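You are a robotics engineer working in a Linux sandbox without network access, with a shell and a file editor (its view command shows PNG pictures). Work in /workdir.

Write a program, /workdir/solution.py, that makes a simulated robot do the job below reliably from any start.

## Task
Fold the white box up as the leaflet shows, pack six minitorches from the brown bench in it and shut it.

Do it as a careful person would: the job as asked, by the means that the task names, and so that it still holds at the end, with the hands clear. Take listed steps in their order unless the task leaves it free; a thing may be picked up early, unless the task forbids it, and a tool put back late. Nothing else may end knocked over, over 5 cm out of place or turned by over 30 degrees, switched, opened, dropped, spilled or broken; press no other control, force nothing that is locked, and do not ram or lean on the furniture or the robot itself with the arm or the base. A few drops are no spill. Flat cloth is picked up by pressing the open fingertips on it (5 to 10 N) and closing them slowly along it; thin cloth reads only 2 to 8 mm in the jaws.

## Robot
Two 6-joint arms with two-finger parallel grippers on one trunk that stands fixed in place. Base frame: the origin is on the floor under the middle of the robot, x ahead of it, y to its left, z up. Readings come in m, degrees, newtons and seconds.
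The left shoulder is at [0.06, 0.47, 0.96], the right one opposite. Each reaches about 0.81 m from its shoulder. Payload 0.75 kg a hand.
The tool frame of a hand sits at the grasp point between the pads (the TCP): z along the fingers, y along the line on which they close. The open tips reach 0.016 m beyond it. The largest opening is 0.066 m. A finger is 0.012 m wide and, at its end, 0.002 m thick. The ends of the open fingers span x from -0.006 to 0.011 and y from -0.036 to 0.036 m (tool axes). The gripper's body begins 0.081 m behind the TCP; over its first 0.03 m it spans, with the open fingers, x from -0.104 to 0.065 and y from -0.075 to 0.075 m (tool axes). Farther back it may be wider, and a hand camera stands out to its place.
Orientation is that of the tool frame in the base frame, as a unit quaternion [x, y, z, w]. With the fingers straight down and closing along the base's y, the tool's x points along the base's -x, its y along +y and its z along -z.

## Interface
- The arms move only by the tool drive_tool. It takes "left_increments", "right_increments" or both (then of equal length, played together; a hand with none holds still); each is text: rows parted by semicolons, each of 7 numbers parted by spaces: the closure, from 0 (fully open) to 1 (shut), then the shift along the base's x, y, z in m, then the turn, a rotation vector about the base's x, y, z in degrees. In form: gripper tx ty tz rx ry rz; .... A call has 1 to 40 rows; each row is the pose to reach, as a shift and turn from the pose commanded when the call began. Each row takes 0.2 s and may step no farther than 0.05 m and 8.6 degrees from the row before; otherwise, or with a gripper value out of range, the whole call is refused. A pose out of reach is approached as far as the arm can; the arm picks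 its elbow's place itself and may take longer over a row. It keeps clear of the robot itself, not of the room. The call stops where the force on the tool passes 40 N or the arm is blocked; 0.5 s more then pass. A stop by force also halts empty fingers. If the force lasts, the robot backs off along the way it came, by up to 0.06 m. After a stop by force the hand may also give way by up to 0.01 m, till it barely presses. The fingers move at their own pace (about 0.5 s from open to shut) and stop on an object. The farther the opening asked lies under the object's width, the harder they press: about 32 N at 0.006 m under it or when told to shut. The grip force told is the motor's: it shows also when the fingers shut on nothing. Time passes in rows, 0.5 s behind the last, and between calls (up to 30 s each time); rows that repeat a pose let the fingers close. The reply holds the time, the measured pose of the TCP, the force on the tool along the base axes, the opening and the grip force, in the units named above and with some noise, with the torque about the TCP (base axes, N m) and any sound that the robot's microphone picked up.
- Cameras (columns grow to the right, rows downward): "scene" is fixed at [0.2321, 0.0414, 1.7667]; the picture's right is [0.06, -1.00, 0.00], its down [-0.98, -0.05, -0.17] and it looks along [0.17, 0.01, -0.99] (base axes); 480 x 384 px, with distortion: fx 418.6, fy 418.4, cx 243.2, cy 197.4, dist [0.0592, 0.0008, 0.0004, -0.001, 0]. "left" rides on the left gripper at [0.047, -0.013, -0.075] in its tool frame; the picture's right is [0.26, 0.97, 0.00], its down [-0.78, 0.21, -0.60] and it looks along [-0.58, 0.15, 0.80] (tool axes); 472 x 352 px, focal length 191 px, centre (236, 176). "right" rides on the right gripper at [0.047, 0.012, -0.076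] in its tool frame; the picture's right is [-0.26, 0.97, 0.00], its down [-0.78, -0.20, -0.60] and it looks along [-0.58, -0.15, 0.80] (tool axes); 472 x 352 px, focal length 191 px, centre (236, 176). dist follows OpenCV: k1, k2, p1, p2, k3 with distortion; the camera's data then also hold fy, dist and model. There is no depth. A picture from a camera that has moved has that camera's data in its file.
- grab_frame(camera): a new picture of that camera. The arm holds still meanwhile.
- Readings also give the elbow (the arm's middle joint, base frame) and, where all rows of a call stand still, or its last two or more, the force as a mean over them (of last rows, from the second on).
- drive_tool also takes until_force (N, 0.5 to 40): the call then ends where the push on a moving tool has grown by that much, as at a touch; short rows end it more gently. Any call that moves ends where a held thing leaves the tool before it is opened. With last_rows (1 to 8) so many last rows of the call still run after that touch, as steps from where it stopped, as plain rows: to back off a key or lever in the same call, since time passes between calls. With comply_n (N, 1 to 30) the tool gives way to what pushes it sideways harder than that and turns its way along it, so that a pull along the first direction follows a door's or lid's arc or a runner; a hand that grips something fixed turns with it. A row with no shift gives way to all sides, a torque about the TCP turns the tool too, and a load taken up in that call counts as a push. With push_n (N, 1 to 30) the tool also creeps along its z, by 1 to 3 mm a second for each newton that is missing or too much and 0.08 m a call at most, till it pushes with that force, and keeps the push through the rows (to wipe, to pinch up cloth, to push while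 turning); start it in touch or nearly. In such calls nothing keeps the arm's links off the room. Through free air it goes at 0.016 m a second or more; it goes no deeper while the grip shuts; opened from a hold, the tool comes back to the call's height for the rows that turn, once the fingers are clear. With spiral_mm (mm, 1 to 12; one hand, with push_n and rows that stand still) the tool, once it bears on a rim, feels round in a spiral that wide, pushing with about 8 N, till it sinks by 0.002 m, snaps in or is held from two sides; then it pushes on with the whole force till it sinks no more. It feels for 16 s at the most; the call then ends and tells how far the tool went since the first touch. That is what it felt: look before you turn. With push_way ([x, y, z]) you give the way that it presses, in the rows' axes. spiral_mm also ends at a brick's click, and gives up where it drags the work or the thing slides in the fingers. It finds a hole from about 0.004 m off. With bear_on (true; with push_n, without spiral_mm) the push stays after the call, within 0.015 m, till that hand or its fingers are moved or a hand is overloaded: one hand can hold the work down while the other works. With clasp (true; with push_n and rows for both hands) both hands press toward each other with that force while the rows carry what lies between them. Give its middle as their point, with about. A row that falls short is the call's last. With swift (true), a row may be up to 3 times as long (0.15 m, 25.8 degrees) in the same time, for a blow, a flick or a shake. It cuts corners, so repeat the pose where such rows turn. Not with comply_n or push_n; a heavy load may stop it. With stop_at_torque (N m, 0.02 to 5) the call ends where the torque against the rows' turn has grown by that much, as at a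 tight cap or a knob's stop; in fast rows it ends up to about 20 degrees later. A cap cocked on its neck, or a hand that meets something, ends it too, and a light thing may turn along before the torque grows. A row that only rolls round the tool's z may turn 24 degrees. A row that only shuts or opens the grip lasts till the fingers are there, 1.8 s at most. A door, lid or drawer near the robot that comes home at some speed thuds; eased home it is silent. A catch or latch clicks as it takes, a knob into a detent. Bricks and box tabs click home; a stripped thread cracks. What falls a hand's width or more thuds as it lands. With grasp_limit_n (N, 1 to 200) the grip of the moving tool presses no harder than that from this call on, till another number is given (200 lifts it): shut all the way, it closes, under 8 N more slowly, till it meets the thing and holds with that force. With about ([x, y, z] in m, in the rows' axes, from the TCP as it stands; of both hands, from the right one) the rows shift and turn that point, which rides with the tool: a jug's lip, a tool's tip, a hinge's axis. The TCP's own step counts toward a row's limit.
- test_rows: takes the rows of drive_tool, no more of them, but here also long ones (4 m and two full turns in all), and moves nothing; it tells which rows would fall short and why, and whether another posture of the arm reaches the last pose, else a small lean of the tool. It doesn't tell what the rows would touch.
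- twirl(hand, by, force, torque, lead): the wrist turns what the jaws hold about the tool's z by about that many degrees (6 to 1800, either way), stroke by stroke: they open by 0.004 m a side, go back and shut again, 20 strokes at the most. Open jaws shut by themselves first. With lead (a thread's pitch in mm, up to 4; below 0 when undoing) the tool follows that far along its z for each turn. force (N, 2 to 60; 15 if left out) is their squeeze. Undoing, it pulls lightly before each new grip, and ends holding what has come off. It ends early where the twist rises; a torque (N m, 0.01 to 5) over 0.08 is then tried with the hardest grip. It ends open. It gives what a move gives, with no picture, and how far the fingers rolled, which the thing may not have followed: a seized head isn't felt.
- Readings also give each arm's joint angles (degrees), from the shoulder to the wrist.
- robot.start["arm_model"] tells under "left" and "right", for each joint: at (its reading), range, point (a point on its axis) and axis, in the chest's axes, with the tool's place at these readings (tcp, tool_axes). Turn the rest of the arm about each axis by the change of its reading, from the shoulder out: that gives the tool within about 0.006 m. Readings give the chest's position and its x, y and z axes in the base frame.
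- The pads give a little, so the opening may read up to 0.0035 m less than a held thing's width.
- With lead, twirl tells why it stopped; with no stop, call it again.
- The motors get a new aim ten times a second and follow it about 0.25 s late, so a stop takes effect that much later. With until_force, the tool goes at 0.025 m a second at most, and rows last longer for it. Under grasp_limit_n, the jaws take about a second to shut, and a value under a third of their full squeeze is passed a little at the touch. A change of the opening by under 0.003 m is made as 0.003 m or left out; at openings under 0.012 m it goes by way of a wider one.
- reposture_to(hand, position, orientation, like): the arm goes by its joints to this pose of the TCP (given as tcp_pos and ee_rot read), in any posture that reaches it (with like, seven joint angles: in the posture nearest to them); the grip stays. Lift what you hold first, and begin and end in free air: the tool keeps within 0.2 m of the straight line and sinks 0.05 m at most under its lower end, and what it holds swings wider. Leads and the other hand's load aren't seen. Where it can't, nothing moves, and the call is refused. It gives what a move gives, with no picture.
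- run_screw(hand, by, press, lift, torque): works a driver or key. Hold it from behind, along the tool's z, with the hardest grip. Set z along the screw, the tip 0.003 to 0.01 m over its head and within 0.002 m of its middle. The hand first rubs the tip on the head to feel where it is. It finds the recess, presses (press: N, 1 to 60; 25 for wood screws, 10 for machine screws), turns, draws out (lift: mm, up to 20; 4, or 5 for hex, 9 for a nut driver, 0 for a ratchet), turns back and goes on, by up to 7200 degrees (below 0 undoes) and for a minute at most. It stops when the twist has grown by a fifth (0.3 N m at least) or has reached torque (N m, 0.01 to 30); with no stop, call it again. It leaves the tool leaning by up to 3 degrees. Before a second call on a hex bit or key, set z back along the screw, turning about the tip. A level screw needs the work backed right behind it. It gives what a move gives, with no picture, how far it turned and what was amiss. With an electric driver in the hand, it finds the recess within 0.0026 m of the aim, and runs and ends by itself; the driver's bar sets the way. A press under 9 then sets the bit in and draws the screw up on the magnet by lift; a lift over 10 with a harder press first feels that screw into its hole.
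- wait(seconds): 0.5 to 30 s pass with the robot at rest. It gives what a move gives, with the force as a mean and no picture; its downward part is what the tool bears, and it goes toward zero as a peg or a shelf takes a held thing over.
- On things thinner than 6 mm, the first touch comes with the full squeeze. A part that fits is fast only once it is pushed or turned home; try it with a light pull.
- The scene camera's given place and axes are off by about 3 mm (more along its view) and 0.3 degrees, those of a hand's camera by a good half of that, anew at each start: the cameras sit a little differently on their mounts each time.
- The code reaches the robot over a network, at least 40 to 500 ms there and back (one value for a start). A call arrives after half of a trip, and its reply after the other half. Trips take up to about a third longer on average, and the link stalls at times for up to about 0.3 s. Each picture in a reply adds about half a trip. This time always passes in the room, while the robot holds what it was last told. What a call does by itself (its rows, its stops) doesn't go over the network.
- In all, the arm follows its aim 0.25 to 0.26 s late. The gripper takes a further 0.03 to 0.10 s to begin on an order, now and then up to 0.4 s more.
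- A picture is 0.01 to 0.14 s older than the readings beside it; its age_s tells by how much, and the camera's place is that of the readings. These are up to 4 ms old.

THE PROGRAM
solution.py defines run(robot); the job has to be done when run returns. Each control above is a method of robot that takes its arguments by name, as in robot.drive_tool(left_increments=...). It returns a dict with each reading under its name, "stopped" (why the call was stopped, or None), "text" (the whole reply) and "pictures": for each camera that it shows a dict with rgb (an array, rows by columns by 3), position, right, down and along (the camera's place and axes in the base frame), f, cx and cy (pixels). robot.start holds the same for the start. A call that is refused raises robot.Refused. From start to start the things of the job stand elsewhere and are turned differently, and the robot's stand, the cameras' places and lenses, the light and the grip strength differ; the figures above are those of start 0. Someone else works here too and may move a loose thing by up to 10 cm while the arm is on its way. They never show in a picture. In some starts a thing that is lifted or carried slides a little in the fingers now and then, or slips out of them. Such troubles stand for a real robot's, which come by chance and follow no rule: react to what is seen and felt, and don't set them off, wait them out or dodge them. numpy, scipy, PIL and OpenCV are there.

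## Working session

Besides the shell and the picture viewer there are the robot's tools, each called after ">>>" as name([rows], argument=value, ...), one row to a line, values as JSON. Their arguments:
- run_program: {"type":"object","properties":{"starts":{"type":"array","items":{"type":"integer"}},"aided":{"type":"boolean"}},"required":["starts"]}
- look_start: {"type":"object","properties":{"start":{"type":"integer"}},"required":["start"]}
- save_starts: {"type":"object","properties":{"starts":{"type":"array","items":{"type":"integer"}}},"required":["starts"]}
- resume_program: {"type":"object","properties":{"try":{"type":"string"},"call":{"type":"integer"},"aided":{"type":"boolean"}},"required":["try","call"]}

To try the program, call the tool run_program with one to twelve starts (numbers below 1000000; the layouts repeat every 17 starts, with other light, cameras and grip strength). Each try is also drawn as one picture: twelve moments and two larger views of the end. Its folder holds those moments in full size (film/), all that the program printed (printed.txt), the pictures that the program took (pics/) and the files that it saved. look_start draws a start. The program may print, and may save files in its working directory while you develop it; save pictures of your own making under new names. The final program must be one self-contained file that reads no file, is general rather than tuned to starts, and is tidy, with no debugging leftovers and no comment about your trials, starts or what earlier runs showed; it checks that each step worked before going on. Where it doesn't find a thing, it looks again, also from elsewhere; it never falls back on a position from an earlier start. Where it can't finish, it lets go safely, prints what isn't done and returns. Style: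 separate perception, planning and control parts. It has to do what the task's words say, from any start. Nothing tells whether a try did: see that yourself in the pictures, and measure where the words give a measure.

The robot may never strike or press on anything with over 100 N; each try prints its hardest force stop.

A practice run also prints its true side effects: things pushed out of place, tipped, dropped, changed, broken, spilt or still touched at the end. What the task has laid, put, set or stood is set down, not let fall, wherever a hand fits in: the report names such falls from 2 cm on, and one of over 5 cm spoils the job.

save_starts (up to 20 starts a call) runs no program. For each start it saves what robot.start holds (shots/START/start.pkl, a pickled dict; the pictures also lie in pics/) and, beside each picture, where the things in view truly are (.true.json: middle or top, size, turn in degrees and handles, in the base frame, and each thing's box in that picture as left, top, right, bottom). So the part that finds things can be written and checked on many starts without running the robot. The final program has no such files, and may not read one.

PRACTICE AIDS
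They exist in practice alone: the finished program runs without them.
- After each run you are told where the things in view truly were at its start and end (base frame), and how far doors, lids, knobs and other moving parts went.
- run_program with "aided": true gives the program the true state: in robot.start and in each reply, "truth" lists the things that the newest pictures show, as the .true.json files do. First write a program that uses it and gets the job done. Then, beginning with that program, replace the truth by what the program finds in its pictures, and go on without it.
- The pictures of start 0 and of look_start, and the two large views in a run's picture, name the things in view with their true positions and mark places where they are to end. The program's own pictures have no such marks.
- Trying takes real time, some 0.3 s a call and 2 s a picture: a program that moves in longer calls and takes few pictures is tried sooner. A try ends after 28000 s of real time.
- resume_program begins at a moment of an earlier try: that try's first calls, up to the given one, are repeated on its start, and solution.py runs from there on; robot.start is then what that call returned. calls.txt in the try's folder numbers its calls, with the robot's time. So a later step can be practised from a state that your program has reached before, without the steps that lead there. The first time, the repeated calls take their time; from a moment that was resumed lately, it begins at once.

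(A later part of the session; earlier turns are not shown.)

```bash
cd /workdir; sed -n 150,500p src/b_see.py
```

```text
    def meets(offset):
        """The index of the body that shows so many pixels off each point; -1 for the background and for cut edges."""
        rays = view.rays(camera, pixels + normals * offset)
        index, far = first_hits(bodies, eye, rays)
        spots = eye + rays * np.nan_to_num(far, posinf=0)[:, None]
        inside = ((spots - placed[index, :3, 3]) * placed[index, :3, 2]).sum(1)
        return np.where(cut & (index < len(names)) & (np.abs(inside - CARD / 2) < CARD / 2 - 1e-6), -1, index)

    normals = normals * np.where(meets(0.05) == owner, -1, 1)[:, None]
    keep = (meets(-0.05) == owner) & (meets(0.05) < 0) & (meets(1.5) < 0) & (meets(3) < 0)
    inner = meets(-2.5)
    keep &= (inner >= 0) & (inner < len(names))
    return owner[keep], flat[keep], pixels[keep], normals[keep], np.hypot(0.9, view.focal[0] * 0.9 * MM / depth[keep])


def pallor(colours):
    """A level that is high on card, lit or shaded, and low on the browns of the bench and the cut edges."""
    return colours @ np.array([-1.25, 1, 1], np.float32)


def warmth(colours):
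    return np.log(colours + 5) @ np.array([1, -0.5, -0.5], np.float32)


def card_ends(inner, outer):
    """Whether the first colours are those of card, and the second brown or the bluish grey of the floor."""
    warmer = warmth(outer) - warmth(inner)
    brown = (warmer > 0.12) & (outer[..., 1] < 1.15 * outer[..., 0])
    bluer = outer[..., 2] / (outer[..., 1] + 1) > 1.09 * inner[..., 2] / (inner[..., 1] + 1)
    floor = bluer & (outer[..., 1] < 0.8 * inner[..., 1])
    return (brown | floor) & (inner.min(-1) > 50) & (inner.max(-1) < 1.6 * inner.min(-1)) & (outer[..., 0] > 30)


def match_outline(view, camera, frames, screens, radius):
    """Those points of box_outline that are found within a radius (pixels), with the pixels at which they are found.

    Also gives how many should have been found: all but those that the light or the background may wash out.
    """
    owner, flat, pixels, normals, blur = box_outline(view, camera, frames, screens)
    found = view.steps(pixels, normals, radius, pallor, card_ends)
    seen = pixels + normals * np.nan_to_num(found)[:, None]
    good = np.isfinite(found) & (first_hits(screens, camera[:3, 3], view.rays(camera, seen - 3 * normals))[0] < 0)
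    within, beyond = view.colours(pixels - 2.5 * normals), view.colours(pixels + 3.5 * normals)
    card = np.nanmedian(within[good], 0) if good.any() else np.zeros(3)
    telling = good | card_ends(card, within) | (beyond > 0.72 * card).all(1) | card_ends(within, beyond)
    return [values[good] for values in (owner, flat, seen, normals, blur)], max(telling.sum(), len(good) / 3)


def surfaces(view):
    """For each pixel: 1 where it is pale like card, -1 where it is brown like the bench, else 0."""
    rgb = cv2.GaussianBlur(view.rgb, (0, 0), 0.7) + 5
    warm, green, low = rgb[..., 0] / rgb[..., 2], rgb[..., 1] / np.sqrt(rgb[..., 0] * rgb[..., 2]), rgb.min(-1)
    white = np.percentile(low, 99.5)
    bright = (low > 0.7 * white) & (rgb.max(-1) < 252)
    if not bright.any():
        return np.zeros_like(low)
    warm, green = np.log(warm / np.median(warm[bright])), np.abs(np.log(green / np.median(green[bright])))
    card = (np.abs(warm) < 0.15) & (green < 0.08) & (low > 0.42 * white)
    bench = (warm > 0.22) & (warm < 0.95) & (green < 0.13) & (rgb[..., 0] > 0.16 * white)
    return card.astype(np.float32) - bench


def find_box(view, camera, angles, near, yaws):
    """The pose, turned by one of the yaws, at which the box's silhouette best parts card from bench."""
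    cell, half = 4 * MM, 100
    xs, ys = near[0] + cell * np.arange(-half - 70, half + 71), near[1] + cell * np.arange(-half - 90, half + 91)
    grid = np.stack([*np.meshgrid(xs, ys, indexing="ij"), np.full((len(xs), len(ys)), BENCH)], -1)
    pixels = view.pixels(camera, grid).astype(np.float32) - 0.5
    top = cv2.remap(surfaces(view), pixels[..., 0], pixels[..., 1], cv2.INTER_LINEAR)
    eye, found = camera[:3, 3], []
    for yaw in yaws:
        shape = np.zeros((2 * half + 1, 2 * half + 1), np.uint8)
        for name, frame in unfold(angles, lying(*near, yaw)).items():
            rays = carry(frame, PANELS[name].solid.corners) - eye
            spots = (eye + rays * (BENCH - eye[2]) / rays[:, 2:])[:, :2]
            cells = np.int32(16 * ((spots - near) / cell + half))[:, ::-1].copy()
            cv2.fillConvexPoly(shape, cv2.convexHull(cells), 1, shift=4)
        band = np.ones((7, 7), np.uint8)
        inside, ring = shape - cv2.erode(shape, band), cv2.dilate(shape, band) - shape
        template = (0.15 * shape + inside - 1.3 * ring).astype(np.float32)
        scores = cv2.matchTemplate(top, template, cv2.TM_CCORR) / np.abs(template).sum()
        i, j = np.unravel_index(scores.argmax(), scores.shape)
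        found.append((scores[i, j], xs[i + half], ys[j + half], yaw))
    return lying(*max(found)[1:])


def find_torches(view, camera):
    """The poses of the torches in a picture, each with whether it shows whole; dark panels tell touching ones apart."""
    eye, middle = camera[:3, 3], BENCH + 10 * MM
    ways = np.array([[cos(a), sin(a)] for a in range(0, 360, 10)])

    def flatten(rays):
        """Where rays pass the height of a torch's middle."""
        return (eye + rays * (middle - eye[2]) / rays[:, 2:])[:, :2]

    def fit(spots):
        """The pose at which a torch's silhouette reaches as far as the spots in every direction."""
        reach = (spots @ ways.T).max(0)

        def misfit(x):
            return ((flatten(carry(lying(*x[:3]), TORCH.corners) - eye) @ ways.T).max(0) + x[3] - reach) / MM

        centre, (length, width), degrees = cv2.minAreaRect(np.float32(spots / MM))
        x = np.array([*np.array(centre) * MM, np.radians(degrees + 90 * (length < width)), 0])
        for scale in (4, 1.5):
            x, _ = robust_fit(misfit, x, np.diag([1, 1, 1, 1 / (0.3 * MM) ** 2]), x * [1, 1, 1, 0], scale, 1.0)
        return lying(*x[:3]), np.sqrt(np.mean(misfit(x) ** 2)) < 3

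    def spots_of(mask):
        rays = view.rays(camera, (np.argwhere(mask)[:, ::-1] + 0.5) / 2)
        return flatten(rays[rays[:, 2] < -0.15])

    def area(spots):
        return cv2.contourArea(cv2.convexHull(np.float32(spots / MM))) if len(spots) > 30 else 0

    def parts(mask):
        count, labels = cv2.connectedComponents(np.uint8(mask))
        return [labels == k for k in range(1, count) if (labels == k).sum() > 60]

    def off_panel(spots, panel):
        centre, sides, degrees = cv2.minAreaRect(np.float32(panel / MM))
        along = (spots / MM - centre) @ _about_z(np.radians(degrees + 90 * (sides[0] < sides[1])))[:2, :2]
        return (np.abs(along) / [38, 15]).max(1)

    def panels_in(green):
        """The spots of each solar panel within a patch of green."""
        corners = cv2.convexHull(np.int32(np.argwhere(green)[:, ::-1]))
        hull = cv2.fillConvexPoly(np.zeros(green.shape, np.uint8), corners, 1) > 0
        dark = hull & (rgb[..., 1] < 0.45 * np.median(rgb[green, 1])) & (rgb[..., 2] > 0.85 * rgb[..., 0])
        patches = parts(cv2.morphologyEx(np.uint8(dark), cv2.MORPH_OPEN, np.ones((3, 3))))
        return [spots for spots in map(spots_of, patches) if area(spots) > 250]

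    rgb = cv2.resize(view.rgb, None, fx=2, fy=2, interpolation=cv2.INTER_LINEAR) + 8
    found = []
    for green in parts(rgb[..., 1] > 1.45 * np.maximum(rgb[..., 0], rgb[..., 2])):
        spots = spots_of(green)
        panels, groups = panels_in(green) if area(spots) > 3600 else [], [spots]
        if len(panels) > 1:
            owner = np.argmin([off_panel(spots, panel) for panel in panels], 0)
            groups = [spots[owner == k] for k in range(len(panels))]
        found += [fit(group) for group in groups if area(group) > 400]
    return found


class Belief:
    """One Gaussian estimate of the box's pose and creases, the arms' errors and the scene camera's error."""

    def __init__(self, chains):
        self.chains = chains
        self.mounts = dict(MOUNT)
        spread = {"box": [0.02, 0.02, 0.1], "creases": [1e-4] * len(CREASES),
                  "scene": [3 * MM, 3 * MM, 6 * MM, 0.005, 0.005, 0.005]}
        for side in HANDS:
            spread[side + " stand"] = [4 * MM, 4 * MM, 0.5 * MM]
            spread[side + " joints"] = np.radians([0.7, 0.7, 0.7, 1.5, 2, 3.5])
            spread[side + " flex"] = np.radians([0.4, 0.6, 0.8, 0.8])
            spread[side + " hand"] = [0.5 * MM] * 3 + [0.002] * 3
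            spread[side + " local"] = [0.6 * MM] * 3 + [0.002] * 3
        ends = np.cumsum([len(v) for v in spread.values()])
        self.at = {name: np.arange(end - len(v), end) for (name, v), end in zip(spread.items(), ends)}
        self.x = np.zeros(ends[-1])
        self.cov = np.diag(np.concatenate(list(spread.values())) ** 2)
        self.seen_from = {side: None for side in HANDS}
        self.states, self.suspects = [{}], ()

    # ---- what is believed

    def box(self, x=None):
        return lying(*(self.x[self.at["box"]] if x is None else x))

    def angles(self):
        return dict(zip(CREASES, np.degrees(self.x[self.at["creases"]])))

    def angle(self, name):
        return self.angles()[name]

    def doubt(self, name):
        """The standard deviation of a crease's angle."""
        k = self.at["creases"][CREASES.index(name)]
        return np.degrees(np.sqrt(self.cov[k, k]))

    def frames(self):
        return unfold(self.angles(), self.box())

    def _hand_errors(self, side, q):
        """How the state bears on the error of a tool's pose, in the tool's own axes."""
        chain = self.chains[side]
        R = chain.tool(q)[:3, :3]
        J = np.kron(np.eye(2), R.T) @ chain.jacobian(q)
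        H = np.zeros((6, len(self.x)))
        H[:3, self.at[side + " stand"]] = R.T
        H[:, self.at[side + " joints"]] = J
        H[:, self.at[side + " flex"]] = (J * chain.levers(q).sum(1))[:, 1:5]
        H[:, self.at[side + " hand"]] = np.eye(6)
        H[:, self.at[side + " local"]] = np.eye(6)
        return H

    def tool(self, side, q):
        """Where the tool truly is when the joints read q."""
        return self.chains[side].tool(q) @ nudge(self._hand_errors(side, q) @ self.x)

    def joints(self, side, T):
        """What the joints must read for the tool to be truly at T; None if it is too far."""
        chain = self.chains[side]
        q = chain.joints(T)
        for _ in range(2):
            if q is not None:
                q = chain.joints(T @ inverse(nudge(self._hand_errors(side, q) @ self.x)))
        return q

    # ---- what changes it

    def _reset(self, k, value, sigma):
        self.cov[k, :] = self.cov[:, k] = 0
        self.x[k], self.cov[k, k] = value, sigma ** 2

    def place_box(self, T, sigma=0.01):
        for k, value, s in zip(self.at["box"], (*T[:2, 3], heading(T)), (sigma, sigma, sigma / 0.15)):
            self._reset(k, value, s)

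    def shift_box(self, shift):
        self.x[self.at["box"][:2]] += shift[:2]

    def loosen_box(self, sigma):
        """Allow for the box having moved by about that much."""
        k = self.at["box"]
        self.cov[k, k] += np.array([sigma, sigma, sigma / 0.12]) ** 2

    def expect(self, angles, sigma):
        """Take these creases to stand at these angles, give or take sigma degrees."""
        for name, degrees in angles.items():
            self._reset(self.at["creases"][CREASES.index(name)], np.radians(degrees), np.radians(sigma))
        self.states = [{}]

    def suspect(self, *states):
        """Take some creases to stand near one of these sets of angles, likely the first, till a picture tells which."""
        self.expect(states[0], 10)
        self.states = self.suspects = states

    def _camera(self, view):
        """The camera's pose as a function of six error terms, and how the state bears on those."""
        if view.name == "scene":
            H = np.zeros((6, len(self.x)))
            H[:, self.at["scene"]] = np.eye(6)
            return (lambda e: view.told @ nudge(e)), H
        read = self.chains[view.name].tool(view.q[view.name])
        return (lambda e: read @ nudge(e) @ self.mounts[view.name]), self._hand_errors(view.name, view.q[view.name])

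    def camera(self, view):
        place, H = self._camera(view)
        return place(H @ self.x)

    def _forget_local(self, side, q):
        """The part of an arm's error that belongs to one posture fades as the arm leaves it."""
        if self.seen_from[side] is not None:
            keep = np.exp(-np.abs(q - self.seen_from[side]).sum() / 1.5)
            k = self.at[side + " local"]
            self.x[k] *= keep
            self.cov[k, :] *= keep
            self.cov[:, k] *= keep
            self.cov[k, k] += (1 - keep ** 2) * np.array([0.6 * MM] * 3 + [0.002] * 3) ** 2
        self.seen_from[side] = q

    def screens(self, q, gaps):
        """The solids of both arms, where they are believed to be."""
        return [body for side in HANDS
                for body in arm_bodies(self.chains[side], q[side], self.tool(side, q[side]), gaps[side])]

    def _fit(self, view, place, screens, loose, centre, information):
        """Fit the camera's error, the box's pose and the loose creases to a picture.

        Gives the share of the outline that was found, the fitted values and what the picture told of them.
        """
        angles = self.angles()

        def frames_at(z):
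            return unfold({**angles, **dict(zip(loose, np.degrees(z[9:])))}, self.box(z[6:9]))

        def misfit(z):
            owner, flat, seen, normals, blur = matches
            T = np.array(list(frames_at(z).values()))[owner]
            points = np.einsum("nij,nj->ni", T[:, :3, :3], flat) + T[:, :3, 3]
            return ((view.pixels(place(z[:6]), points) - seen) * normals).sum(1) / blur

        z, radii = centre, (8, 5, 3, 3, 3) if view.name == "scene" else (22, 13, 7, 4, 3, 3)
        matches, expected = match_outline(view, place(z[:6]), frames_at(z), screens, radii[0])
        for radius, finer in zip(radii, radii[1:]):
            if len(matches[0]) < 12:
                return 0.0, z, None
            z, told = robust_fit(misfit, z, information, centre, radius / 6, 1.0, rounds=3)
            matches, expected = match_outline(view, place(z[:6]), frames_at(z), screens, finer)
        return (np.abs(misfit(z)) < 0.8).sum() / max(expected, 12), z, told

    def observe(self, view):
        """Learn from the box's outline in a picture; gives the share found, or 0 and learns nothing if it misfits."""
        if view.name != "scene":
            self._forget_local(view.name, view.q[view.name])
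        place, H = self._camera(view)
        loose = [name for name in CREASES if self.doubt(name) > 0.02]
        k = self.at["creases"][[CREASES.index(name) for name in loose]]
        self.cov[k, k] += CREEP ** 2
        H = np.vstack([H, np.eye(len(self.x))[np.r_[self.at["box"], k]]])
        spread = H @ self.cov @ H.T
        information, eye = np.linalg.inv(spread), self.camera(view)[:3, 3]
        screens = [(solid, frame) for solid, frame in self.screens(view.q, view.gaps)
                   if solid.distance(carry(inverse(frame), eye)) > 0.01]
        fits = []
        for state in self.states:
            x = self.x.copy()
            x[self.at["creases"]] = np.radians(list({**self.angles(), **state}.values()))
            fits.append((*self._fit(view, place, screens, loose, H @ x, information), x))
        share, z, told, x = max(fits, key=lambda fit: fit[0] + HEAD_START * (fit is fits[0]))
        change = z - H @ x
        self.last = share, change @ information @ change, [round(float(f[0]), 2) for f in fits]  #dev
        if share < GOOD_FIT or change @ information @ change > SURPRISE:
            return 0.0
        gain = self.cov @ H.T @ information
        self.x, self.states = x + gain @ change, [{}]
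        self.cov = self.cov - gain @ (spread - np.linalg.inv(told + information)) @ gain.T
        self.cov = (self.cov + self.cov.T) / 2
        return share

    def follow(self, view):
        """Learn from a picture, if need be taking the box to have moved a little."""
        if self.observe(view):
            return True
        self.loosen_box(0.02)
        return self.observe(view) and self.cov[self.at["box"][:2], self.at["box"][:2]].max() < (8 * MM) ** 2

    def weigh(self, views):
        """Tell anew, by several pictures together, which of the states last suspected is the true one."""
        def shown(state):
            trial = copy.deepcopy(self)
            trial.expect(state, 10)
            return sum(map(trial.observe, views))

        self.expect(max(({name: self.angle(name) for name in self.suspects[0]}, *self.suspects), key=shown), 10)
        for view in views:
            self.observe(view)

    def search(self, view, most_turn):
        """Learn from a picture in which the box may be anywhere, turned by up to so many degrees."""
        known = self.box()
        yaws = heading(known) + np.radians(np.arange(-most_turn, most_turn + 1, 4))
        for state in self.states:
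            self.place_box(find_box(view, self.camera(view), {**self.angles(), **state}, known[:2, 3], yaws), 0.02)
            if self.observe(view):
                return True
        self.place_box(known, 0.02)
        return False
```

```bash
cd /workdir; cat src/a_geom.py; cat exp/dev.py; cat exp/e82.py; cat exp/sub.py; cat exp/off.py
```

```text
"""Folds the white mailer box as its leaflet shows, packs six minitorches in it and shuts it.

Perception fits a model of the box to its outline in the pictures, which also tells the errors of the arms and the
cameras, and finds the torches by their colour. Planning turns what is believed into stations of the hands. Control
takes the soft arms through them. The job does the steps in their order, checks each, and repeats what has not worked.
"""
import contextlib
import copy
import functools
import itertools
import re

import cv2
import numpy as np
from scipy.ndimage import map_coordinates
from scipy.spatial import ConvexHull
from scipy.spatial.transform import Rotation

MM = 0.001
HANDS = ("left", "right")
BENCH = 0.74  # the height of the bench's top
UP = np.array([0.0, 0.0, 1.0])


class Trouble(Exception):
    """A step that could not be brought about."""


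def other_hand(side):
    return HANDS[1 - HANDS.index(side)]


# ======================================================================================
# Geometry (poses are 4 x 4 matrices, in metres)
# ======================================================================================

def unit(v):
    v = np.asarray(v, float)
    return v / np.linalg.norm(v)


def cross(a, b):
    return np.array([a[1] * b[2] - a[2] * b[1], a[2] * b[0] - a[0] * b[2], a[0] * b[1] - a[1] * b[0]])


def spin(rotvec):
    return cv2.Rodrigues(np.asarray(rotvec, float))[0]


def turn(axis, degrees):
    return spin(unit(axis) * np.radians(degrees))


def rotvec(R):
    return Rotation.from_matrix(R).as_rotvec()


def pose(p=(0, 0, 0), R=None):
    T = np.eye(4)
    T[:3, 3] = p
    if R is not None:
        T[:3, :3] = R
    return T


def inverse(T):
    return pose(-T[:3, :3].T @ T[:3, 3], T[:3, :3].T)


def carry(T, points):
    """Points given in the frame T, in the frame that T is given in."""
    return np.asarray(points, float) @ T[:3, :3].T + T[:3, 3]


def nudge(six):
    """The pose of a small shift (first three) and turn (last three)."""
    return pose(six[:3], spin(six[3:]))


def blend(A, B, share):
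    """The pose that share of the way from A to B."""
    R = spin(rotvec(B[:3, :3] @ A[:3, :3].T) * share) @ A[:3, :3]
    return pose(A[:3, 3] + share * (B[:3, 3] - A[:3, 3]), R)


def axes(z, y):
    """Tool axes from the way the fingers point and, roughly, the line they close on."""
    z = unit(z)
    y = unit(np.asarray(y, float) - z * np.dot(y, z))
    return np.column_stack([cross(y, z), y, z])


def angle_between(A, B):
    return np.degrees(np.arccos(np.clip((np.trace(B[:3, :3] @ A[:3, :3].T) - 1) / 2, -1, 1)))


def sin(degrees):
    return np.sin(np.radians(degrees))


def cos(degrees):
    return np.cos(np.radians(degrees))


class Solid:
    """A convex body, kept as its corners and the planes that bound it."""

    def __init__(self, corners):
        self.corners = np.asarray(corners, float)
        hull = ConvexHull(self.corners)
        self.planes = np.unique(hull.equations.round(7), axis=0)
        self.edges = {tuple(sorted(set(hull.simplices[i]) & set(hull.simplices[j])))
                      for i, around in enumerate(hull.neighbors) for j in around
                      if hull.equations[i, :3] @ hull.equations[j, :3] < 0.999}

    @functools.cache
    def skin(self, spacing):
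        """Points along its edges."""
        ends = [self.corners[list(edge)] for edge in self.edges]
        return np.concatenate([np.linspace(a, b, int(np.linalg.norm(b - a) / spacing) + 2) for a, b in ends])

    def hit(self, origins, rays):
        """How far each ray goes till it enters; infinite where it passes by."""
        slope = np.atleast_2d(rays) @ self.planes[:, :3].T
        slope[np.abs(slope) < 1e-9] = 1e-9
        reach = -(origins @ self.planes[:, :3].T + self.planes[:, 3]) / slope
        enter = np.where(slope < 0, reach, -np.inf).max(1)
        leave = np.where(slope > 0, reach, np.inf).min(1)
        return np.where((enter < leave) & (leave > 0), enter, np.inf)

    def distance(self, points):
        """A lower bound of the distance to each point; below zero inside."""
        return (points @ self.planes[:, :3].T + self.planes[:, 3]).max(-1)


# ======================================================================================
# Model of the arms
# ======================================================================================

JOINT_LOW = np.radians([-175, -104, 2, -175, -105, -175])
JOINT_HIGH = np.radians([175, 70, 178, 175, 126, 175])


def _about_y(a):
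    c, s = np.cos(a), np.sin(a)
    return np.array([[c, 0, s], [0, 1, 0], [-s, 0, c]])


def _about_z(a):
    c, s = np.cos(a), np.sin(a)
    return np.array([[c, -s, 0], [s, c, 0], [0, 0, 1]])


class Chain:
    """Kinematics of one arm: shoulder, elbow and a spherical wrist."""

    UPPER = np.array([0.0598, 0.0, 0.3])
    FORE, HAND = 0.2996, 0.1997

    def __init__(self, side, start):
        self.sign = -1.0 if side == "left" else 1.0
        self.shoulder = np.array(start["arm_model"][side]["point"][1]) + np.array(start["chest position"])

    def links(self, q):
        """The tool's pose, the elbow, the wrist and the six joint axes."""
        upper = _about_z(self.sign * q[0]) @ _about_y(q[1])
        fore = upper @ _about_y(q[2])
        pitch = fore @ _about_z(self.sign * q[3]) @ _about_y(q[4])
        elbow = self.shoulder + upper @ self.UPPER
        wrist = elbow + fore[:, 2] * self.FORE
        tool = pose(wrist + pitch[:, 2] * self.HAND, pitch @ _about_z(self.sign * q[5]))
        lines = np.array([self.sign * UP, upper[:, 1], upper[:, 1], self.sign * fore[:, 2], pitch[:, 1],
                          self.sign * pitch[:, 2]])
        return tool, elbow, wrist, lines

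    def tool(self, q):
        return self.links(q)[0]

    def jacobian(self, q):
        tool, elbow, wrist, lines = self.links(q)
        pivots = np.array([self.shoulder, self.shoulder, elbow, wrist, wrist, wrist])
        return np.vstack([np.cross(lines, tool[:3, 3] - pivots).T, lines.T])

    def levers(self, q):
        """For each joint, the lever arms of weights at the elbow, the wrist and the tool."""
        tool, elbow, wrist, lines = self.links(q)
        pivots = np.array([self.shoulder, self.shoulder, elbow, wrist, wrist, wrist])
        out = np.array([-np.cross(lines, p - pivots)[:, 2] for p in (elbow, wrist, tool[:3, 3])]).T
        out[2:, 0] = 0
        return out

    def joints(self, T):
        """Joint angles for a pose, with the elbow up and the wrist bent down; None if too far."""
        w = T[:3, 3] - T[:3, 2] * self.HAND - self.shoulder
        span, upper, offset = np.linalg.norm(w), np.linalg.norm(self.UPPER), np.arctan2(self.UPPER[0], self.UPPER[2])
        if not 0.08 < span < upper + self.FORE - 1e-4:
            return None
        swing = np.arctan2(w[1], w[0])
        lift = np.arctan2(np.hypot(w[0], w[1]), w[2]) - offset
        lift -= np.arccos((upper ** 2 + span ** 2 - self.FORE ** 2) / (2 * upper * span))
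        bend = np.pi + offset - np.arccos((upper ** 2 + self.FORE ** 2 - span ** 2) / (2 * upper * self.FORE))
        M = (_about_z(swing) @ _about_y(lift + bend)).T @ T[:3, :3]
        return np.array([self.sign * swing, lift, bend, self.sign * np.arctan2(M[1, 2], M[0, 2]),
                         np.arccos(np.clip(M[2, 2], -1, 1)), self.sign * np.arctan2(M[2, 1], -M[2, 0])])


def joint_room(q):
    """How far (radians) the joints are from their limits, a stretched arm and a straight wrist; below 0 if too near."""
    if q is None:
        return -1.0
    return min((q - JOINT_LOW - 0.05).min(), (JOINT_HIGH - 0.02 - q).min(), (q[2] - 0.35) / 3, q[4] - 0.1)


def read_pose(reply, side):
    return pose(reply[side + "_tcp_pos"], Rotation.from_quat(reply[side + "_ee_rot"]).as_matrix())


def read_joints(chain, reply, side):
    """The joint angles of a reply, sharpened by the finer reading of the tool's pose."""
    q = np.radians(np.delete(reply[side + "_joint angles"], 2))
    tool, read = chain.tool(q), read_pose(reply, side)
    weight = 1 / np.array([0.1 * MM] * 3 + [0.0007] * 3)
    misfit = np.r_[read[:3, 3] - tool[:3, 3], rotvec(read[:3, :3] @ tool[:3, :3].T)] * weight
    J = chain.jacobian(q) * weight[:, None]
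    return q + np.linalg.solve(J.T @ J + np.eye(6) / 0.0005 ** 2, J.T @ misfit)


# The hand's parts in the tool's frame; TIP is the point between the fingertips.
OPEN_GAP = 0.066
FINGER = np.array([(x, y, z) for z, xs, ys in ((16, (-2.6, 7.4), (0.2, 2.2)), (-36, (-21, 19), (5, 23)),
                                               (-55, (-27, 30), (7, 26)), (-81, (-20, 26), (7, 26)))
                   for x in xs for y in ys]) * MM
TIP = np.array([2.4, 0, 16]) * MM


def finger_corners(gap, sign):
    return (FINGER + [0, gap / 2, 0]) * [1, sign, 1]


def _block(xs, ys, zs):
    return Solid(np.array([(x, y, z) for x in xs for y in ys for z in zs]) * MM)


FINGERS = {sign: Solid(finger_corners(0, sign)) for sign in (1, -1)}
RAIL = _block((-26, 30), (-77, 77), (-112, -79))
MOTOR = _block((-30, 30), (-30, 30), (-215, -112))
BULGE = _block((-106, -30), (-25, 25), (-150, -92))
CAMERA = _block((40, 68), (-28, 28), (-105, -72))
LIMB = _block((-28, 28), (-28, 28), (-20, 320))
TRUNK_FRONT, TRUNK_TOP = 0.171, 0.866


def hand_bodies(tool, gap):
    """The hand as pairs of a solid and its pose, the two fingers first."""
    fingers = [(FINGERS[sign], tool @ pose([0, sign * gap / 2, 0])) for sign in (1, -1)]
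    return fingers + [(solid, tool) for solid in (RAIL, MOTOR, BULGE, CAMERA)]


def arm_bodies(chain, q, tool, gap):
    """The hand's bodies, then the forearm and the upper arm."""
    _, elbow, wrist, lines = chain.links(q)
    return hand_bodies(tool, gap) + [(LIMB, pose(elbow, axes(wrist - elbow, lines[2]))),
                                     (LIMB, pose(chain.shoulder, axes(elbow - chain.shoulder, lines[2])))]


# ======================================================================================
# Models of the box and the torches (the box's frame: the middle of its floor at bench
# level, x from the near side wall to the far one, y from the front wall toward the lid)
# ======================================================================================

CARD = 2.7 * MM  # its thickness


class Panel:
    """A face of the flat blank (in millimetres), creased to its parent; rim holds points along its edges."""

    def __init__(self, parent, hinge, outward, outline):
        self.parent = parent
        self.hinge = np.array([hinge[0] * MM, hinge[1] * MM, CARD / 2])
        self.outward = np.array([*outward, 0.0])
        self.axis = cross(self.outward, UP)
        self.outline = np.array(outline) * MM
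        self.solid = Solid([(*p, z) for p in self.outline for z in (0, CARD)])
        points, along = [], []
        for a, b in zip(self.outline, np.roll(self.outline, -1, 0)):
            count = int(np.linalg.norm(b - a) / (4.5 * MM))
            for k in range(count if count > 1 else 0):
                for z in (0, CARD):
                    points.append([*(a + (b - a) * (k + 0.75) / (count + 0.5)), z])
                    along.append([*unit(b - a), 0])
        self.rim, self.rim_along = np.array(points), np.array(along)

    def fold(self, degrees):
        """The motion that folds it up about its crease."""
        R = turn(self.axis, degrees)
        return pose(self.hinge - R @ self.hinge, R)


def _panels():
    def across(*half):
        return list(half) + [(-x, y) for x, y in half[::-1]]

    panels = {
        "floor": Panel(None, (0, 0), (0, 1), across((101.5, -86.5), (101.5, 86.5))),
        "front": Panel("floor", (0, -86.5), (0, -1), across((102.5, -134.7), (102.5, -86.5))),
        "ridge": Panel("front", (0, -134.7), (0, -1), across((99, -141.4), (99, -134.7))),
        "inner": Panel("ridge", (0, -141.4), (0, -1), across((96, -189), (99, -141.4))),
        "back": Panel("floor", (0, 86.5), (0, 1), across((101.5, 86.5), (101.5, 134.7))),
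        "lid": Panel("back", (0, 134.7), (0, 1), across((97.5, 134.7), (97.5, 298))),
        "flap": Panel("lid", (0, 298), (0, 1), across((92, 298), (80, 336))),
    }
    for name, s in (("near", -1), ("far", 1)):
        def sided(*outline):
            return [(s * x, y) for x, y in outline]

        panels[name + " side"] = Panel("floor", (s * 101.5, 0), (s, 0),
                                       sided((101.5, -83), (149.6, -83), (149.6, 83), (101.5, 83)))
        panels[name + " front ear"] = Panel(name + " side", (0, -83), (0, -1),
                                            sided((104, -83), (148, -83), (148, -124), (138, -144), (104, -144)))
        panels[name + " back ear"] = Panel(name + " side", (0, 83), (0, 1),
                                           sided((104, 83), (147, 83), (147, 119), (138, 137.5), (104, 137.5)))
        panels[name + " wing"] = Panel("lid", (s * 97.3, 0), (s, 0),
                                       sided((97.3, 290.5), (137, 275), (137, 182), (127.5, 163), (114, 147),
                                             (97.3, 138.5)))
    return panels


PANELS = _panels()
CREASES = [name for name in PANELS if name != "floor"]


def _is_cut(name):
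    """For each point of a panel's rim, whether the card is cut there and not creased."""
    rim, cut = PANELS[name].rim, True
    for other in CREASES:
        if name in (other, PANELS[other].parent):
            cut &= np.abs((rim - PANELS[other].hinge) @ PANELS[other].outward) > 0.5 * MM
    return cut


IS_CUT = np.concatenate([_is_cut(name) for name in PANELS])


def unfold(angles, base=np.eye(4)):
    """Where each panel of the flat blank is carried by the given crease angles (degrees)."""
    frames = {"floor": base}
    for name in CREASES:
        frames[name] = frames[PANELS[name].parent] @ PANELS[name].fold(angles.get(name, 0.0))
    return frames


TORCH_CORNERS = ((37, 11, 3), (33, 15, 3), (37, 11, 16), (33, 15, 16), (33, 11, 0), (33, 11, 19))
TORCH = Solid(np.array([(sx * x, sy * y, z) for x, y, z in TORCH_CORNERS for sx in (1, -1) for sy in (1, -1)]) * MM)


def lying(x, y, yaw, level=BENCH):
    """The pose of a thing that lies level, turned by yaw radians."""
    return pose([x, y, level], _about_z(yaw))


def heading(T):
    return np.arctan2(T[1, 0], T[0, 0])

import pickle, time, builtins, traceback
np.set_printoptions(precision=1,suppress=True,linewidth=200)
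NAMES={'left side':'near side','right side':'far side','left back ear':'near back ear','left front ear':'near front ear','right back ear':'far back ear','right front ear':'far front ear','back wall':'back','front wall':'front','wall top':'ridge','inner wall':'inner','lid':'lid','lid flap':'flap','left lid wing':'near wing','right lid wing':'far wing'}
def print(*a,**k):
    with open('trace.txt','a') as f: builtins.print(*a,file=f)
    if a and str(a[0]).startswith(('TROUBLE','!','A mishap','Not yet','Giving','The ')): builtins.print(*a)
def short(n): return ''.join(w[0] for w in n.split()).upper() if ' ' in n else n
class Rec:
    def __init__(s,robot):
        s.base=0; s.r=robot; s.start=robot.start; s.log=[('start',{},robot.start)]; s.Refused=robot.Refused; s.truth={}; s.tbox=None; s.fresh=set(); s.t=0; s.eat(robot.start)
    def eat(s,r):
        s.t=r.get('time_s',s.t)
        if 'truth' in r: s.fresh=set()
        for t in r.get('truth',[]):
            if t['name']=='white box': s.tbox=t
            elif t['name'].startswith('white box') and 'now' in t: s.truth[NAMES[t['name'][10:]]]=t['now']; s.fresh.add(NAMES[t['name'][10:]])
    def __getattr__(s,n):
        f=getattr(s.r,n)
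        def g(**k):
            r=f(**k); s.log.append((n,k,r)); s.eat(r)
            odd=[l for l in r.get('text','').split('\n') if l and not l.startswith(('left_','right_','chest','time','left j','right j','stops so far','truth'))]
            if odd and n!='grab_frame': print('   #%d SAYS'%s.ncalls(),[o[:110] for o in odd])
            return r
        return g
    def note(s,*a): s.log.append(('note',{},a))
    def ncalls(s): return s.base+sum(1 for l in s.log if l[0] not in('note','start'))
    def save(s):
        for l in s.log:
            if l[0]!='note' and 'pictures' in l[2]:
                for p in l[2]['pictures'].values(): p['rgb']=np.asarray(p['rgb'],np.uint8)
        pickle.dump(s.log,open('log.pkl','wb'))
def truebox(r):
    b=r.tbox
    return '%d %d %d y%d t%d'%(*np.round(np.array(b['centre'])*1000),b['yaw'],b['tilt']) if b else ''
def tell(job,tag):
    rig=job.rig; r=rig.robot; Bi=inverse(rig.belief.box()); o=[]
    for h in HANDS:
        p=carry(Bi@rig.tool(h),TIP)*1000
        if p[2]<250 and abs(p[1])<400: o.append('%s%s e%s g%.1f/%.0f F%.0f'%(h[0],np.round(p).astype(int),np.round(Bi[:3,:3]@rig.error(h)*1000).astype(int),rig.arms[h].gap*1000,rig.squeeze(h),rig.force(h)[2]))
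    print('#%d %.0fs'%(r.ncalls(),r.t),tag,*o,'|',truebox(r),' '.join('%s%.0f'%(short(n),a) for n,a in r.truth.items() if abs(a)>2 and n in r.fresh))
Skills.tell=tell
REC=[None]
_observe=Belief.observe
def observe(B,view):
    q,gaps=view.q,view.gaps
    r=REC[0]
    if r is None: return _observe(B,view)
    r.note('belief',view.name,{k:(v.copy() if hasattr(v,'copy') else v) for k,v in B.__dict__.items() if k!='chains'},q,gaps,r.ncalls(),dict(r.truth),r.tbox)
    ok=_observe(B,view); b=B.x[:3]; t=r.tbox
    err='d(%.0f %.0f %.0f)'%(*(b[:2]-t['centre'][:2])*1000,np.degrees(b[2])-t['yaw']) if t else '(%.0f %.0f %.0f)'%(*b[:2]*1000,np.degrees(b[2]))
    print('  see#%d'%r.ncalls(),view.name,'ok' if ok else 'BAD','%.2f x%.0f'%B.last[:2],B.last[2] if len(B.last[2])>1 else '',err,' '.join('%s%.0f%s'%(short(n),a,'/%.0f'%r.truth[n] if n in r.fresh else '') for n,a in B.angles().items() if abs(a)>2 and B.doubt(n)>0.1))
    return ok
Belief.observe=observe
def mark(rig,name):
    r=rig.robot
    blob=pickle.dumps((rig.__dict__|{'robot':None,'troubles':None,'reply':{k:v for k,v in rig.reply.items() if k not in('pictures','truth')},'arms':{h:a.__dict__|{'chain':a.chain.__dict__} for h,a in rig.arms.items()},'belief':{k:v for k,v in rig.belief.__dict__.items() if k!='chains'}},r.ncalls(),r.truth,r.tbox))
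    open('mark_%s.pkl'%name,'wb').write(blob); print('MARK',name,r.ncalls())
def restore(robot):
    import base64
    d,robot.base,robot.truth,robot.tbox=pickle.loads(base64.b64decode(STATE))
    def make(c,d): o=c.__new__(c); o.__dict__.update(d); return o
    arms={h:make(Arm,a|{'chain':make(Chain,a['chain'])}) for h,a in d['arms'].items()}
    return make(Rig,{'clicks':0}|d|{'robot':robot,'troubles':(Trouble,robot.Refused),'arms':arms,'belief':make(Belief,d['belief']|{'chains':{h:a.chain for h,a in arms.items()}})})
def steps(robot,first=0,last=99):
    rig=restore(robot) if STATE else Rig(robot); skills=Skills(rig)
    if not STATE: skills.begin()
    for k,step in list(enumerate(steps_of(rig)))[first:last]:
        mark(rig,str(k)); print('STEP',k,step[0],'%.0fs'%robot.t); skills.carry_out(*step)
    mark(rig,'end')
    for side in HANDS: skills.fly(side,PARK[side])
    print('The end')
def run(robot):
    r=REC[0]=Rec(robot)
    try: main(r)
    except Trouble as e: print('TROUBLE',e)
    except Exception: print('TROUBLE',traceback.format_exc()[-900:])
    finally: r.save()
LAY={0: (0.453, 0.084, 4.0), 1: (0.425, 0.078, -12.0), 2: (0.447, 0.198, -2.0), 3: (0.459, 0.229, 20.0), 4: (0.458, 0.152, 6.0), 5: (0.492, 0.245, -20.0), 6: (0.413, 0.16, 14.0), 7: (0.4, 0.202, -13.0), 8: (0.447, 0.112, 9.0), 9: (0.363, 0.215, 1.0), 10: (0.441, 0.169, -2.0), 11: (0.45, 0.154, 29.0), 12: (0.415, 0.083, -16.0), 13: (0.459, 0.209, -22.0), 14: (0.419, 0.134, 13.0), 15: (0.456, 0.08, 13.0), 16: (0.416, 0.111, 17.0)}

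PLAN={5:[(1,'stroke'),(8,'swept'),(14,'horn')],6:[(1,'closed'),(8,'dithered'),(14,'up')],7:[(2,'held'),(8,'astride'),(14,'behind')],
8:[(3,'bent'),(8,'pinched'),(14,'low')],9:[(7,'lifted'),(8,'home'),(14,'pushed')],10:[(7,'raised'),(8,'NOCLICK'),(14,'in')],
11:[(7,'creased'),(9,'tipped'),(14,'pressed')],12:[(1,'overbent'),(9,'up'),(13,'carried')]}
NOW=[0]; TODO=[]
_mark=mark
def mark(rig,name):
    NOW[0]=int(name) if name.isdigit() else 99; _mark(rig,name)
def tell2(job,tag):
    tell(job,tag)
    if (NOW[0],'NOCLICK') in TODO and tag=='pressed': TODO.remove((NOW[0],'NOCLICK')); job.rig.clicks=0
    if (NOW[0],tag) in TODO:
        TODO.remove((NOW[0],tag))
        for a in job.rig.arms.values(): a.restart(a.command)
        raise Trouble('injected at '+tag)
Skills.tell=tell2
def main(robot):
    b=robot.tbox; K=min(LAY,key=lambda k:np.hypot(LAY[k][0]-b['centre'][0],LAY[k][1]-b['centre'][1])+0.002*abs(LAY[k][2]-b['yaw']))
    TODO.extend(PLAN[K]); print('!',K,TODO); steps(robot,0,99)
def sub(f,a,b):
    f='/workdir/src/'+f if not f.startswith(('/','exp')) else f
    s=open(f).read(); assert s.count(a)==1,(f,a[:60],s.count(a)); open(f,'w').write(s.replace(a,b))
def between(f,a,b,new):
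    f='/workdir/src/'+f; s=open(f).read(); i=s.index(a); j=s.index(b,i); open(f,'w').write(s[:i]+new+s[j:])
import glob,pickle,sys,copy
for f in sorted(glob.glob('/workdir/src/[a-f]_*.py')): exec(open(f).read())
def looks(run):
    """(ncalls, View, Belief, q, gaps, truth, tbox) for each observe of a run"""
    log=pickle.load(open(glob.glob('/workdir/runs/%s*/log.pkl'%run)[0],'rb'))
    st=pickle.load(open('/workdir/shots/0/start.pkl','rb')) if 'arm_model' not in log[0][2] else log[0][2]
    pics={}; out=[]
    for kind,k,r in log:
        if kind=='grab_frame': pics.update(r['pictures'])
        if kind=='note' and r[0]=='belief':
            _,cam,d,q,gaps,n,truth,tbox=r
            B=Belief({h:Chain(h,st) for h in HANDS}); B.__dict__.update(copy.deepcopy(d))
            out.append((n,View(cam,pics[cam],q,gaps),B,q,gaps,truth,tbox))
    return out
def rig_at(run,name):
    d,*_=pickle.load(open(glob.glob('/workdir/runs/%s*/mark_%s.pkl'%(run,name))[0],'rb'))
    def make(c,d): o=c.__new__(c); o.__dict__.update(d); return o
    arms={h:make(Arm,a|{'chain':make(Chain,a['chain'])}) for h,a in d['arms'].items()}
    return make(Rig,d|{'arms':arms,'belief':make(Belief,d['belief']|{'chains':{h:a.chain for h,a in arms.items()}})})
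np.set_printoptions(precision=2,suppress=True,linewidth=200)
_glob=glob.glob
def _g(p):
    exact=_glob(p.replace('*',''))
    return exact or sorted(_glob(p))
glob.glob=_g
```

```bash
cd /workdir; ls runs | tail -12; grep -n "MARK\|STEP" runs/079_start9/trace.txt | tail -8; awk '/STEP 13/,/STEP 14/' runs/079_start9/trace.txt | grep -v "see#" | cut -c1-220 | head -70
```

```text
075_start115
076_start112
077_start115
078_start115
079_start10
079_start11
079_start12
079_start5
079_start6
079_start7
079_start8
079_start9
146:STEP 11 fold in the near wing 741s
153:MARK 12 278
154:STEP 12 fold in the flap 794s
161:MARK 13 296
162:STEP 13 pack six torches 846s
238:MARK 14 490
239:STEP 14 shut the box 1288s
360:MARK end 605
STEP 13 pack six torches 846s
torches [(193, -147, 32), (181, -289, 3), (78, -205, 15), (72, -294, 23), (-26, -184, 0), (-32, -245, -10)]
#306 866s gripped (0, -1) 0 True l[ -27 -182    4] e[-1  1 -2] g27.4/32 F5 | 342 122 741 y-1 t0 front89 ridge87 inner92 NS89 FS90 back31 NBE91 FBE91
#307 870s carried l[42 43 72] e[ 1 -1  0] g27.4/32 F-4 | 342 122 741 y-1 t0 front89 ridge87 inner92 FS90 back31 NBE91 FBE91 FW90
#311 875s laid l[39 45  7] e[-2  1  0] g36.5/0 F4 | 342 122 741 y-1 t0 front89 ridge87 inner92 NS89 FS90 back31 NBE91 FBE91
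torches [(42, 45, 0), (192, -146, 32), (180, -288, 3), (78, -205, 15), (72, -294, 23), (-32, -245, -10)]
A mishap (pack six torches): the right hand cannot reach [ 0.5 -0.   0.8].
torches [(42, 45, 0), (193, -146, 32), (181, -288, 3), (78, -204, 15), (72, -294, 23), (-32, -245, -11)]
A mishap (pack six torches): the right hand cannot reach [ 0.5 -0.   0.8].
torches [(42, 45, 0), (193, -147, 32), (181, -289, 3), (79, -205, 15), (73, -294, 23), (-32, -245, -11)]
A mishap (pack six torches): the right hand cannot reach [ 0.5 -0.   0.8].
torches [(42, 45, 0), (192, -146, 32), (180, -288, 3), (78, -205, 15), (72, -294, 23), (-33, -245, -10)]
A mishap (pack six torches): the right hand cannot reach [ 0.5 -0.   0.8].
torches [(42, 45, 0), (192, -146, 32), (180, -289, 3), (78, -205, 16), (72, -294, 23), (-33, -245, -11)]
A mishap (pack six torches): the right hand cannot reach [ 0.5 -0.   0.8].
torches [(42, 45, 0), (192, -146, 32), (180, -288, 3), (78, -204, 15), (72, -293, 23), (-32, -245, -10)]
#378 1037s gripped (-30, 1) 0 True r[ 197 -144   10] e[1 0 2] g27.4/33 F4 | 342 122 741 y-1 t0 front89 ridge87 inner92 FS90 NW90 flap69 FBE91
#379 1039s carried r[  38 -140   35] e[-2  1  0] g27.4/33 F-6 | 342 122 741 y-1 t0 front89 ridge87 inner92 NS89 FS90 flap69 NBE91 FBE91
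#383 1046s laid r[  42 -140    9] e[2 1 2] g36.9/0 F4 | 342 122 741 y-1 t0 front89 ridge87 inner92 NS89 FS90 flap69 NBE91 FBE91
torches [(42, 45, 0), (180, -288, 3), (78, -205, 15), (38, -141, -1), (72, -294, 23), (-32, -245, -10)]
#393 1072s gripped (0, -1) 0 True l[  37 -139    4] e[-1  1 -1] g27.4/33 F4 | 342 122 741 y-1 t0 front89 ridge87 inner92 NS89 FS90 back31 NBE91 FBE91
#394 1076s carried l[-40  43  73] e[ 1 -1  0] g27.4/33 F-4 | 342 122 741 y-1 t0 front89 ridge87 inner92 NS89 back31 NW90 NBE91 FBE91
#397 1081s laid l[-41  43   9] e[ 0 -1  1] g36.5/0 F5 | 342 122 741 y-1 t0 front89 ridge87 inner92 NS89 FS90 back31 NBE91 FBE91
torches [(-39, 43, -1), (42, 45, 0), (180, -288, 3), (78, -204, 15), (72, -294, 23), (-33, -245, -11)]
#406 1102s gripped (0, 1) 0 True r[  78 -204    5] e[-1  0 -1] g27.4/33 F4 | 342 122 741 y-1 t0 front89 ridge87 inner92 NS89 FS90 NW90 flap69 FBE91
#407 1104s carried r[  -5 -142   32] e[0 0 0] g27.4/33 F2 | 342 122 741 y-1 t0 front89 ridge87 inner92 NS89 FS90 flap69 NBE91 FBE91
#409 1108s laid r[  -5 -143    3] e[ 0 -2 -1] g36.5/0 F3 | 342 122 741 y-1 t0 front89 ridge87 inner92 NS89 FS90 flap69 NBE91 FBE91
torches [(-40, 43, -1), (36, 44, 1), (180, -288, 3), (72, -294, 23), (-5, -143, 0), (-33, -245, -11)]
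#421 1136s gripped (0, -1) 0 True l[  -4 -141    6] e[0 1 0] g27.4/33 F5 | 342 122 741 y-1 t0 front89 ridge87 inner92 NS89 FS90 back31 NBE91 FBE91
#422 1139s carried l[43  4 73] e[2 1 1] g27.4/33 F-4 | 342 122 741 y-1 t0 front89 ridge87 inner92 NS89 FS90 back31 NBE91 FBE91
#427 1146s laid l[41  3  8] e[0 0 1] g36.5/0 F3 | 342 122 741 y-1 t0 front89 ridge87 inner92 NS89 FS90 back31 NBE91 FBE91
torches [(-40, 43, -1), (36, 44, 0), (42, 2, -1), (180, -288, 3), (72, -293, 23), (-33, -245, -10)]
#438 1169s gripped (15, -1) 14 True l[ -28 -242    6] e[ 1  2 -4] g29.3/32 F3 | 342 122 741 y-1 t0 front89 ridge87 inner92 NS89 FS90 back31 NBE91 FBE91
#439 1172s carried l[-36   2  75] e[ 0 -1  0] g28.9/30 F-4 | 342 122 741 y-1 t0 front89 ridge87 inner92 NS89 FS90 back31 NBE91 FBE91
#442 1177s laid l[-36   3  11] e[1 0 0] g38.0/0 F3 | 342 122 741 y-1 t0 front89 ridge87 inner92 NS89 FS90 back31 NBE91 FBE91
torches [(-38, 5, 3), (37, 3, -2), (-39, 43, -1), (36, 44, 1), (180, -288, 3), (71, -293, 23)]
#451 1198s gripped (0, 1) 0 True r[  71 -293    5] e[0 0 0] g27.4/33 F4 | 342 122 741 y-1 t0 front89 ridge87 inner92 NS89 FS90 NW90 flap69
#452 1200s carried r[  34 -173   31] e[-2 -2 -1] g27.4/33 F1 | 342 122 741 y-1 t0 front89 ridge87 inner92 NS89 FS90 flap69 NBE91 FBE91
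#455 1205s laid r[  36 -172    5] e[1 0 0] g36.9/0 F3 | 342 122 741 y-1 t0 front89 ridge87 inner92 NS89 FS90 flap69 NBE91 FBE91
torches [(-38, 5, 3), (37, 3, -2), (-39, 43, -2), (42, 45, -1), (180, -288, 3), (36, -171, 30)]
#465 1232s gripped (0, -1) -7 True l[  36 -170    5] e[ 0  1 -2] g28.5/33 F3 | 342 122 741 y-1 t0 front89 ridge87 inner92 NS89 FS90 back31 NBE91 FBE91
#466 1234s carried l[ 43 -38  72] e[2 0 0] g28.5/34 F-4 | 342 122 741 y-1 t0 front89 ridge87 inner92 NS89 FS90 back31 NBE91 FBE91
#469 1239s laid l[ 43 -38   9] e[2 0 1] g37.6/0 F5 | 342 122 741 y-1 t0 front89 ridge87 inner92 NS89 FFE90 FS90 back31 FBE91
torches [(-38, 5, 3), (36, 4, -1), (-39, 42, -1), (36, 44, 1), (43, -37, 0), (179, -288, 3)]
#478 1262s gripped (-15, 1) 0 True r[ 184 -288    6] e[ 0  0 -1] g27.4/33 F5 | 342 122 741 y-1 t0 front89 ridge87 inner92 FS90 NW90 flap69 FW90
#479 1266s carried r[-40 -37  71] e[-4  1 -2] g27.4/34 F0 | 342 122 741 y-1 t0 front89 ridge87 inner92 NS89 FS90 back31 NBE91 FBE91
#482 1271s laid r[-36 -39   7] e[ 0 -1 -1] g36.5/0 F4 | 342 122 741 y-1 t0 front89 ridge87 inner92 NFE90 NS89 FS90 back31 NBE91
torches [(-38, -39, 0), (-38, 4, 3), (36, 4, -1), (-39, 43, -1), (36, 44, 1), (44, -37, 0)]
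MARK 14 490
STEP 14 shut the box 1288s
```

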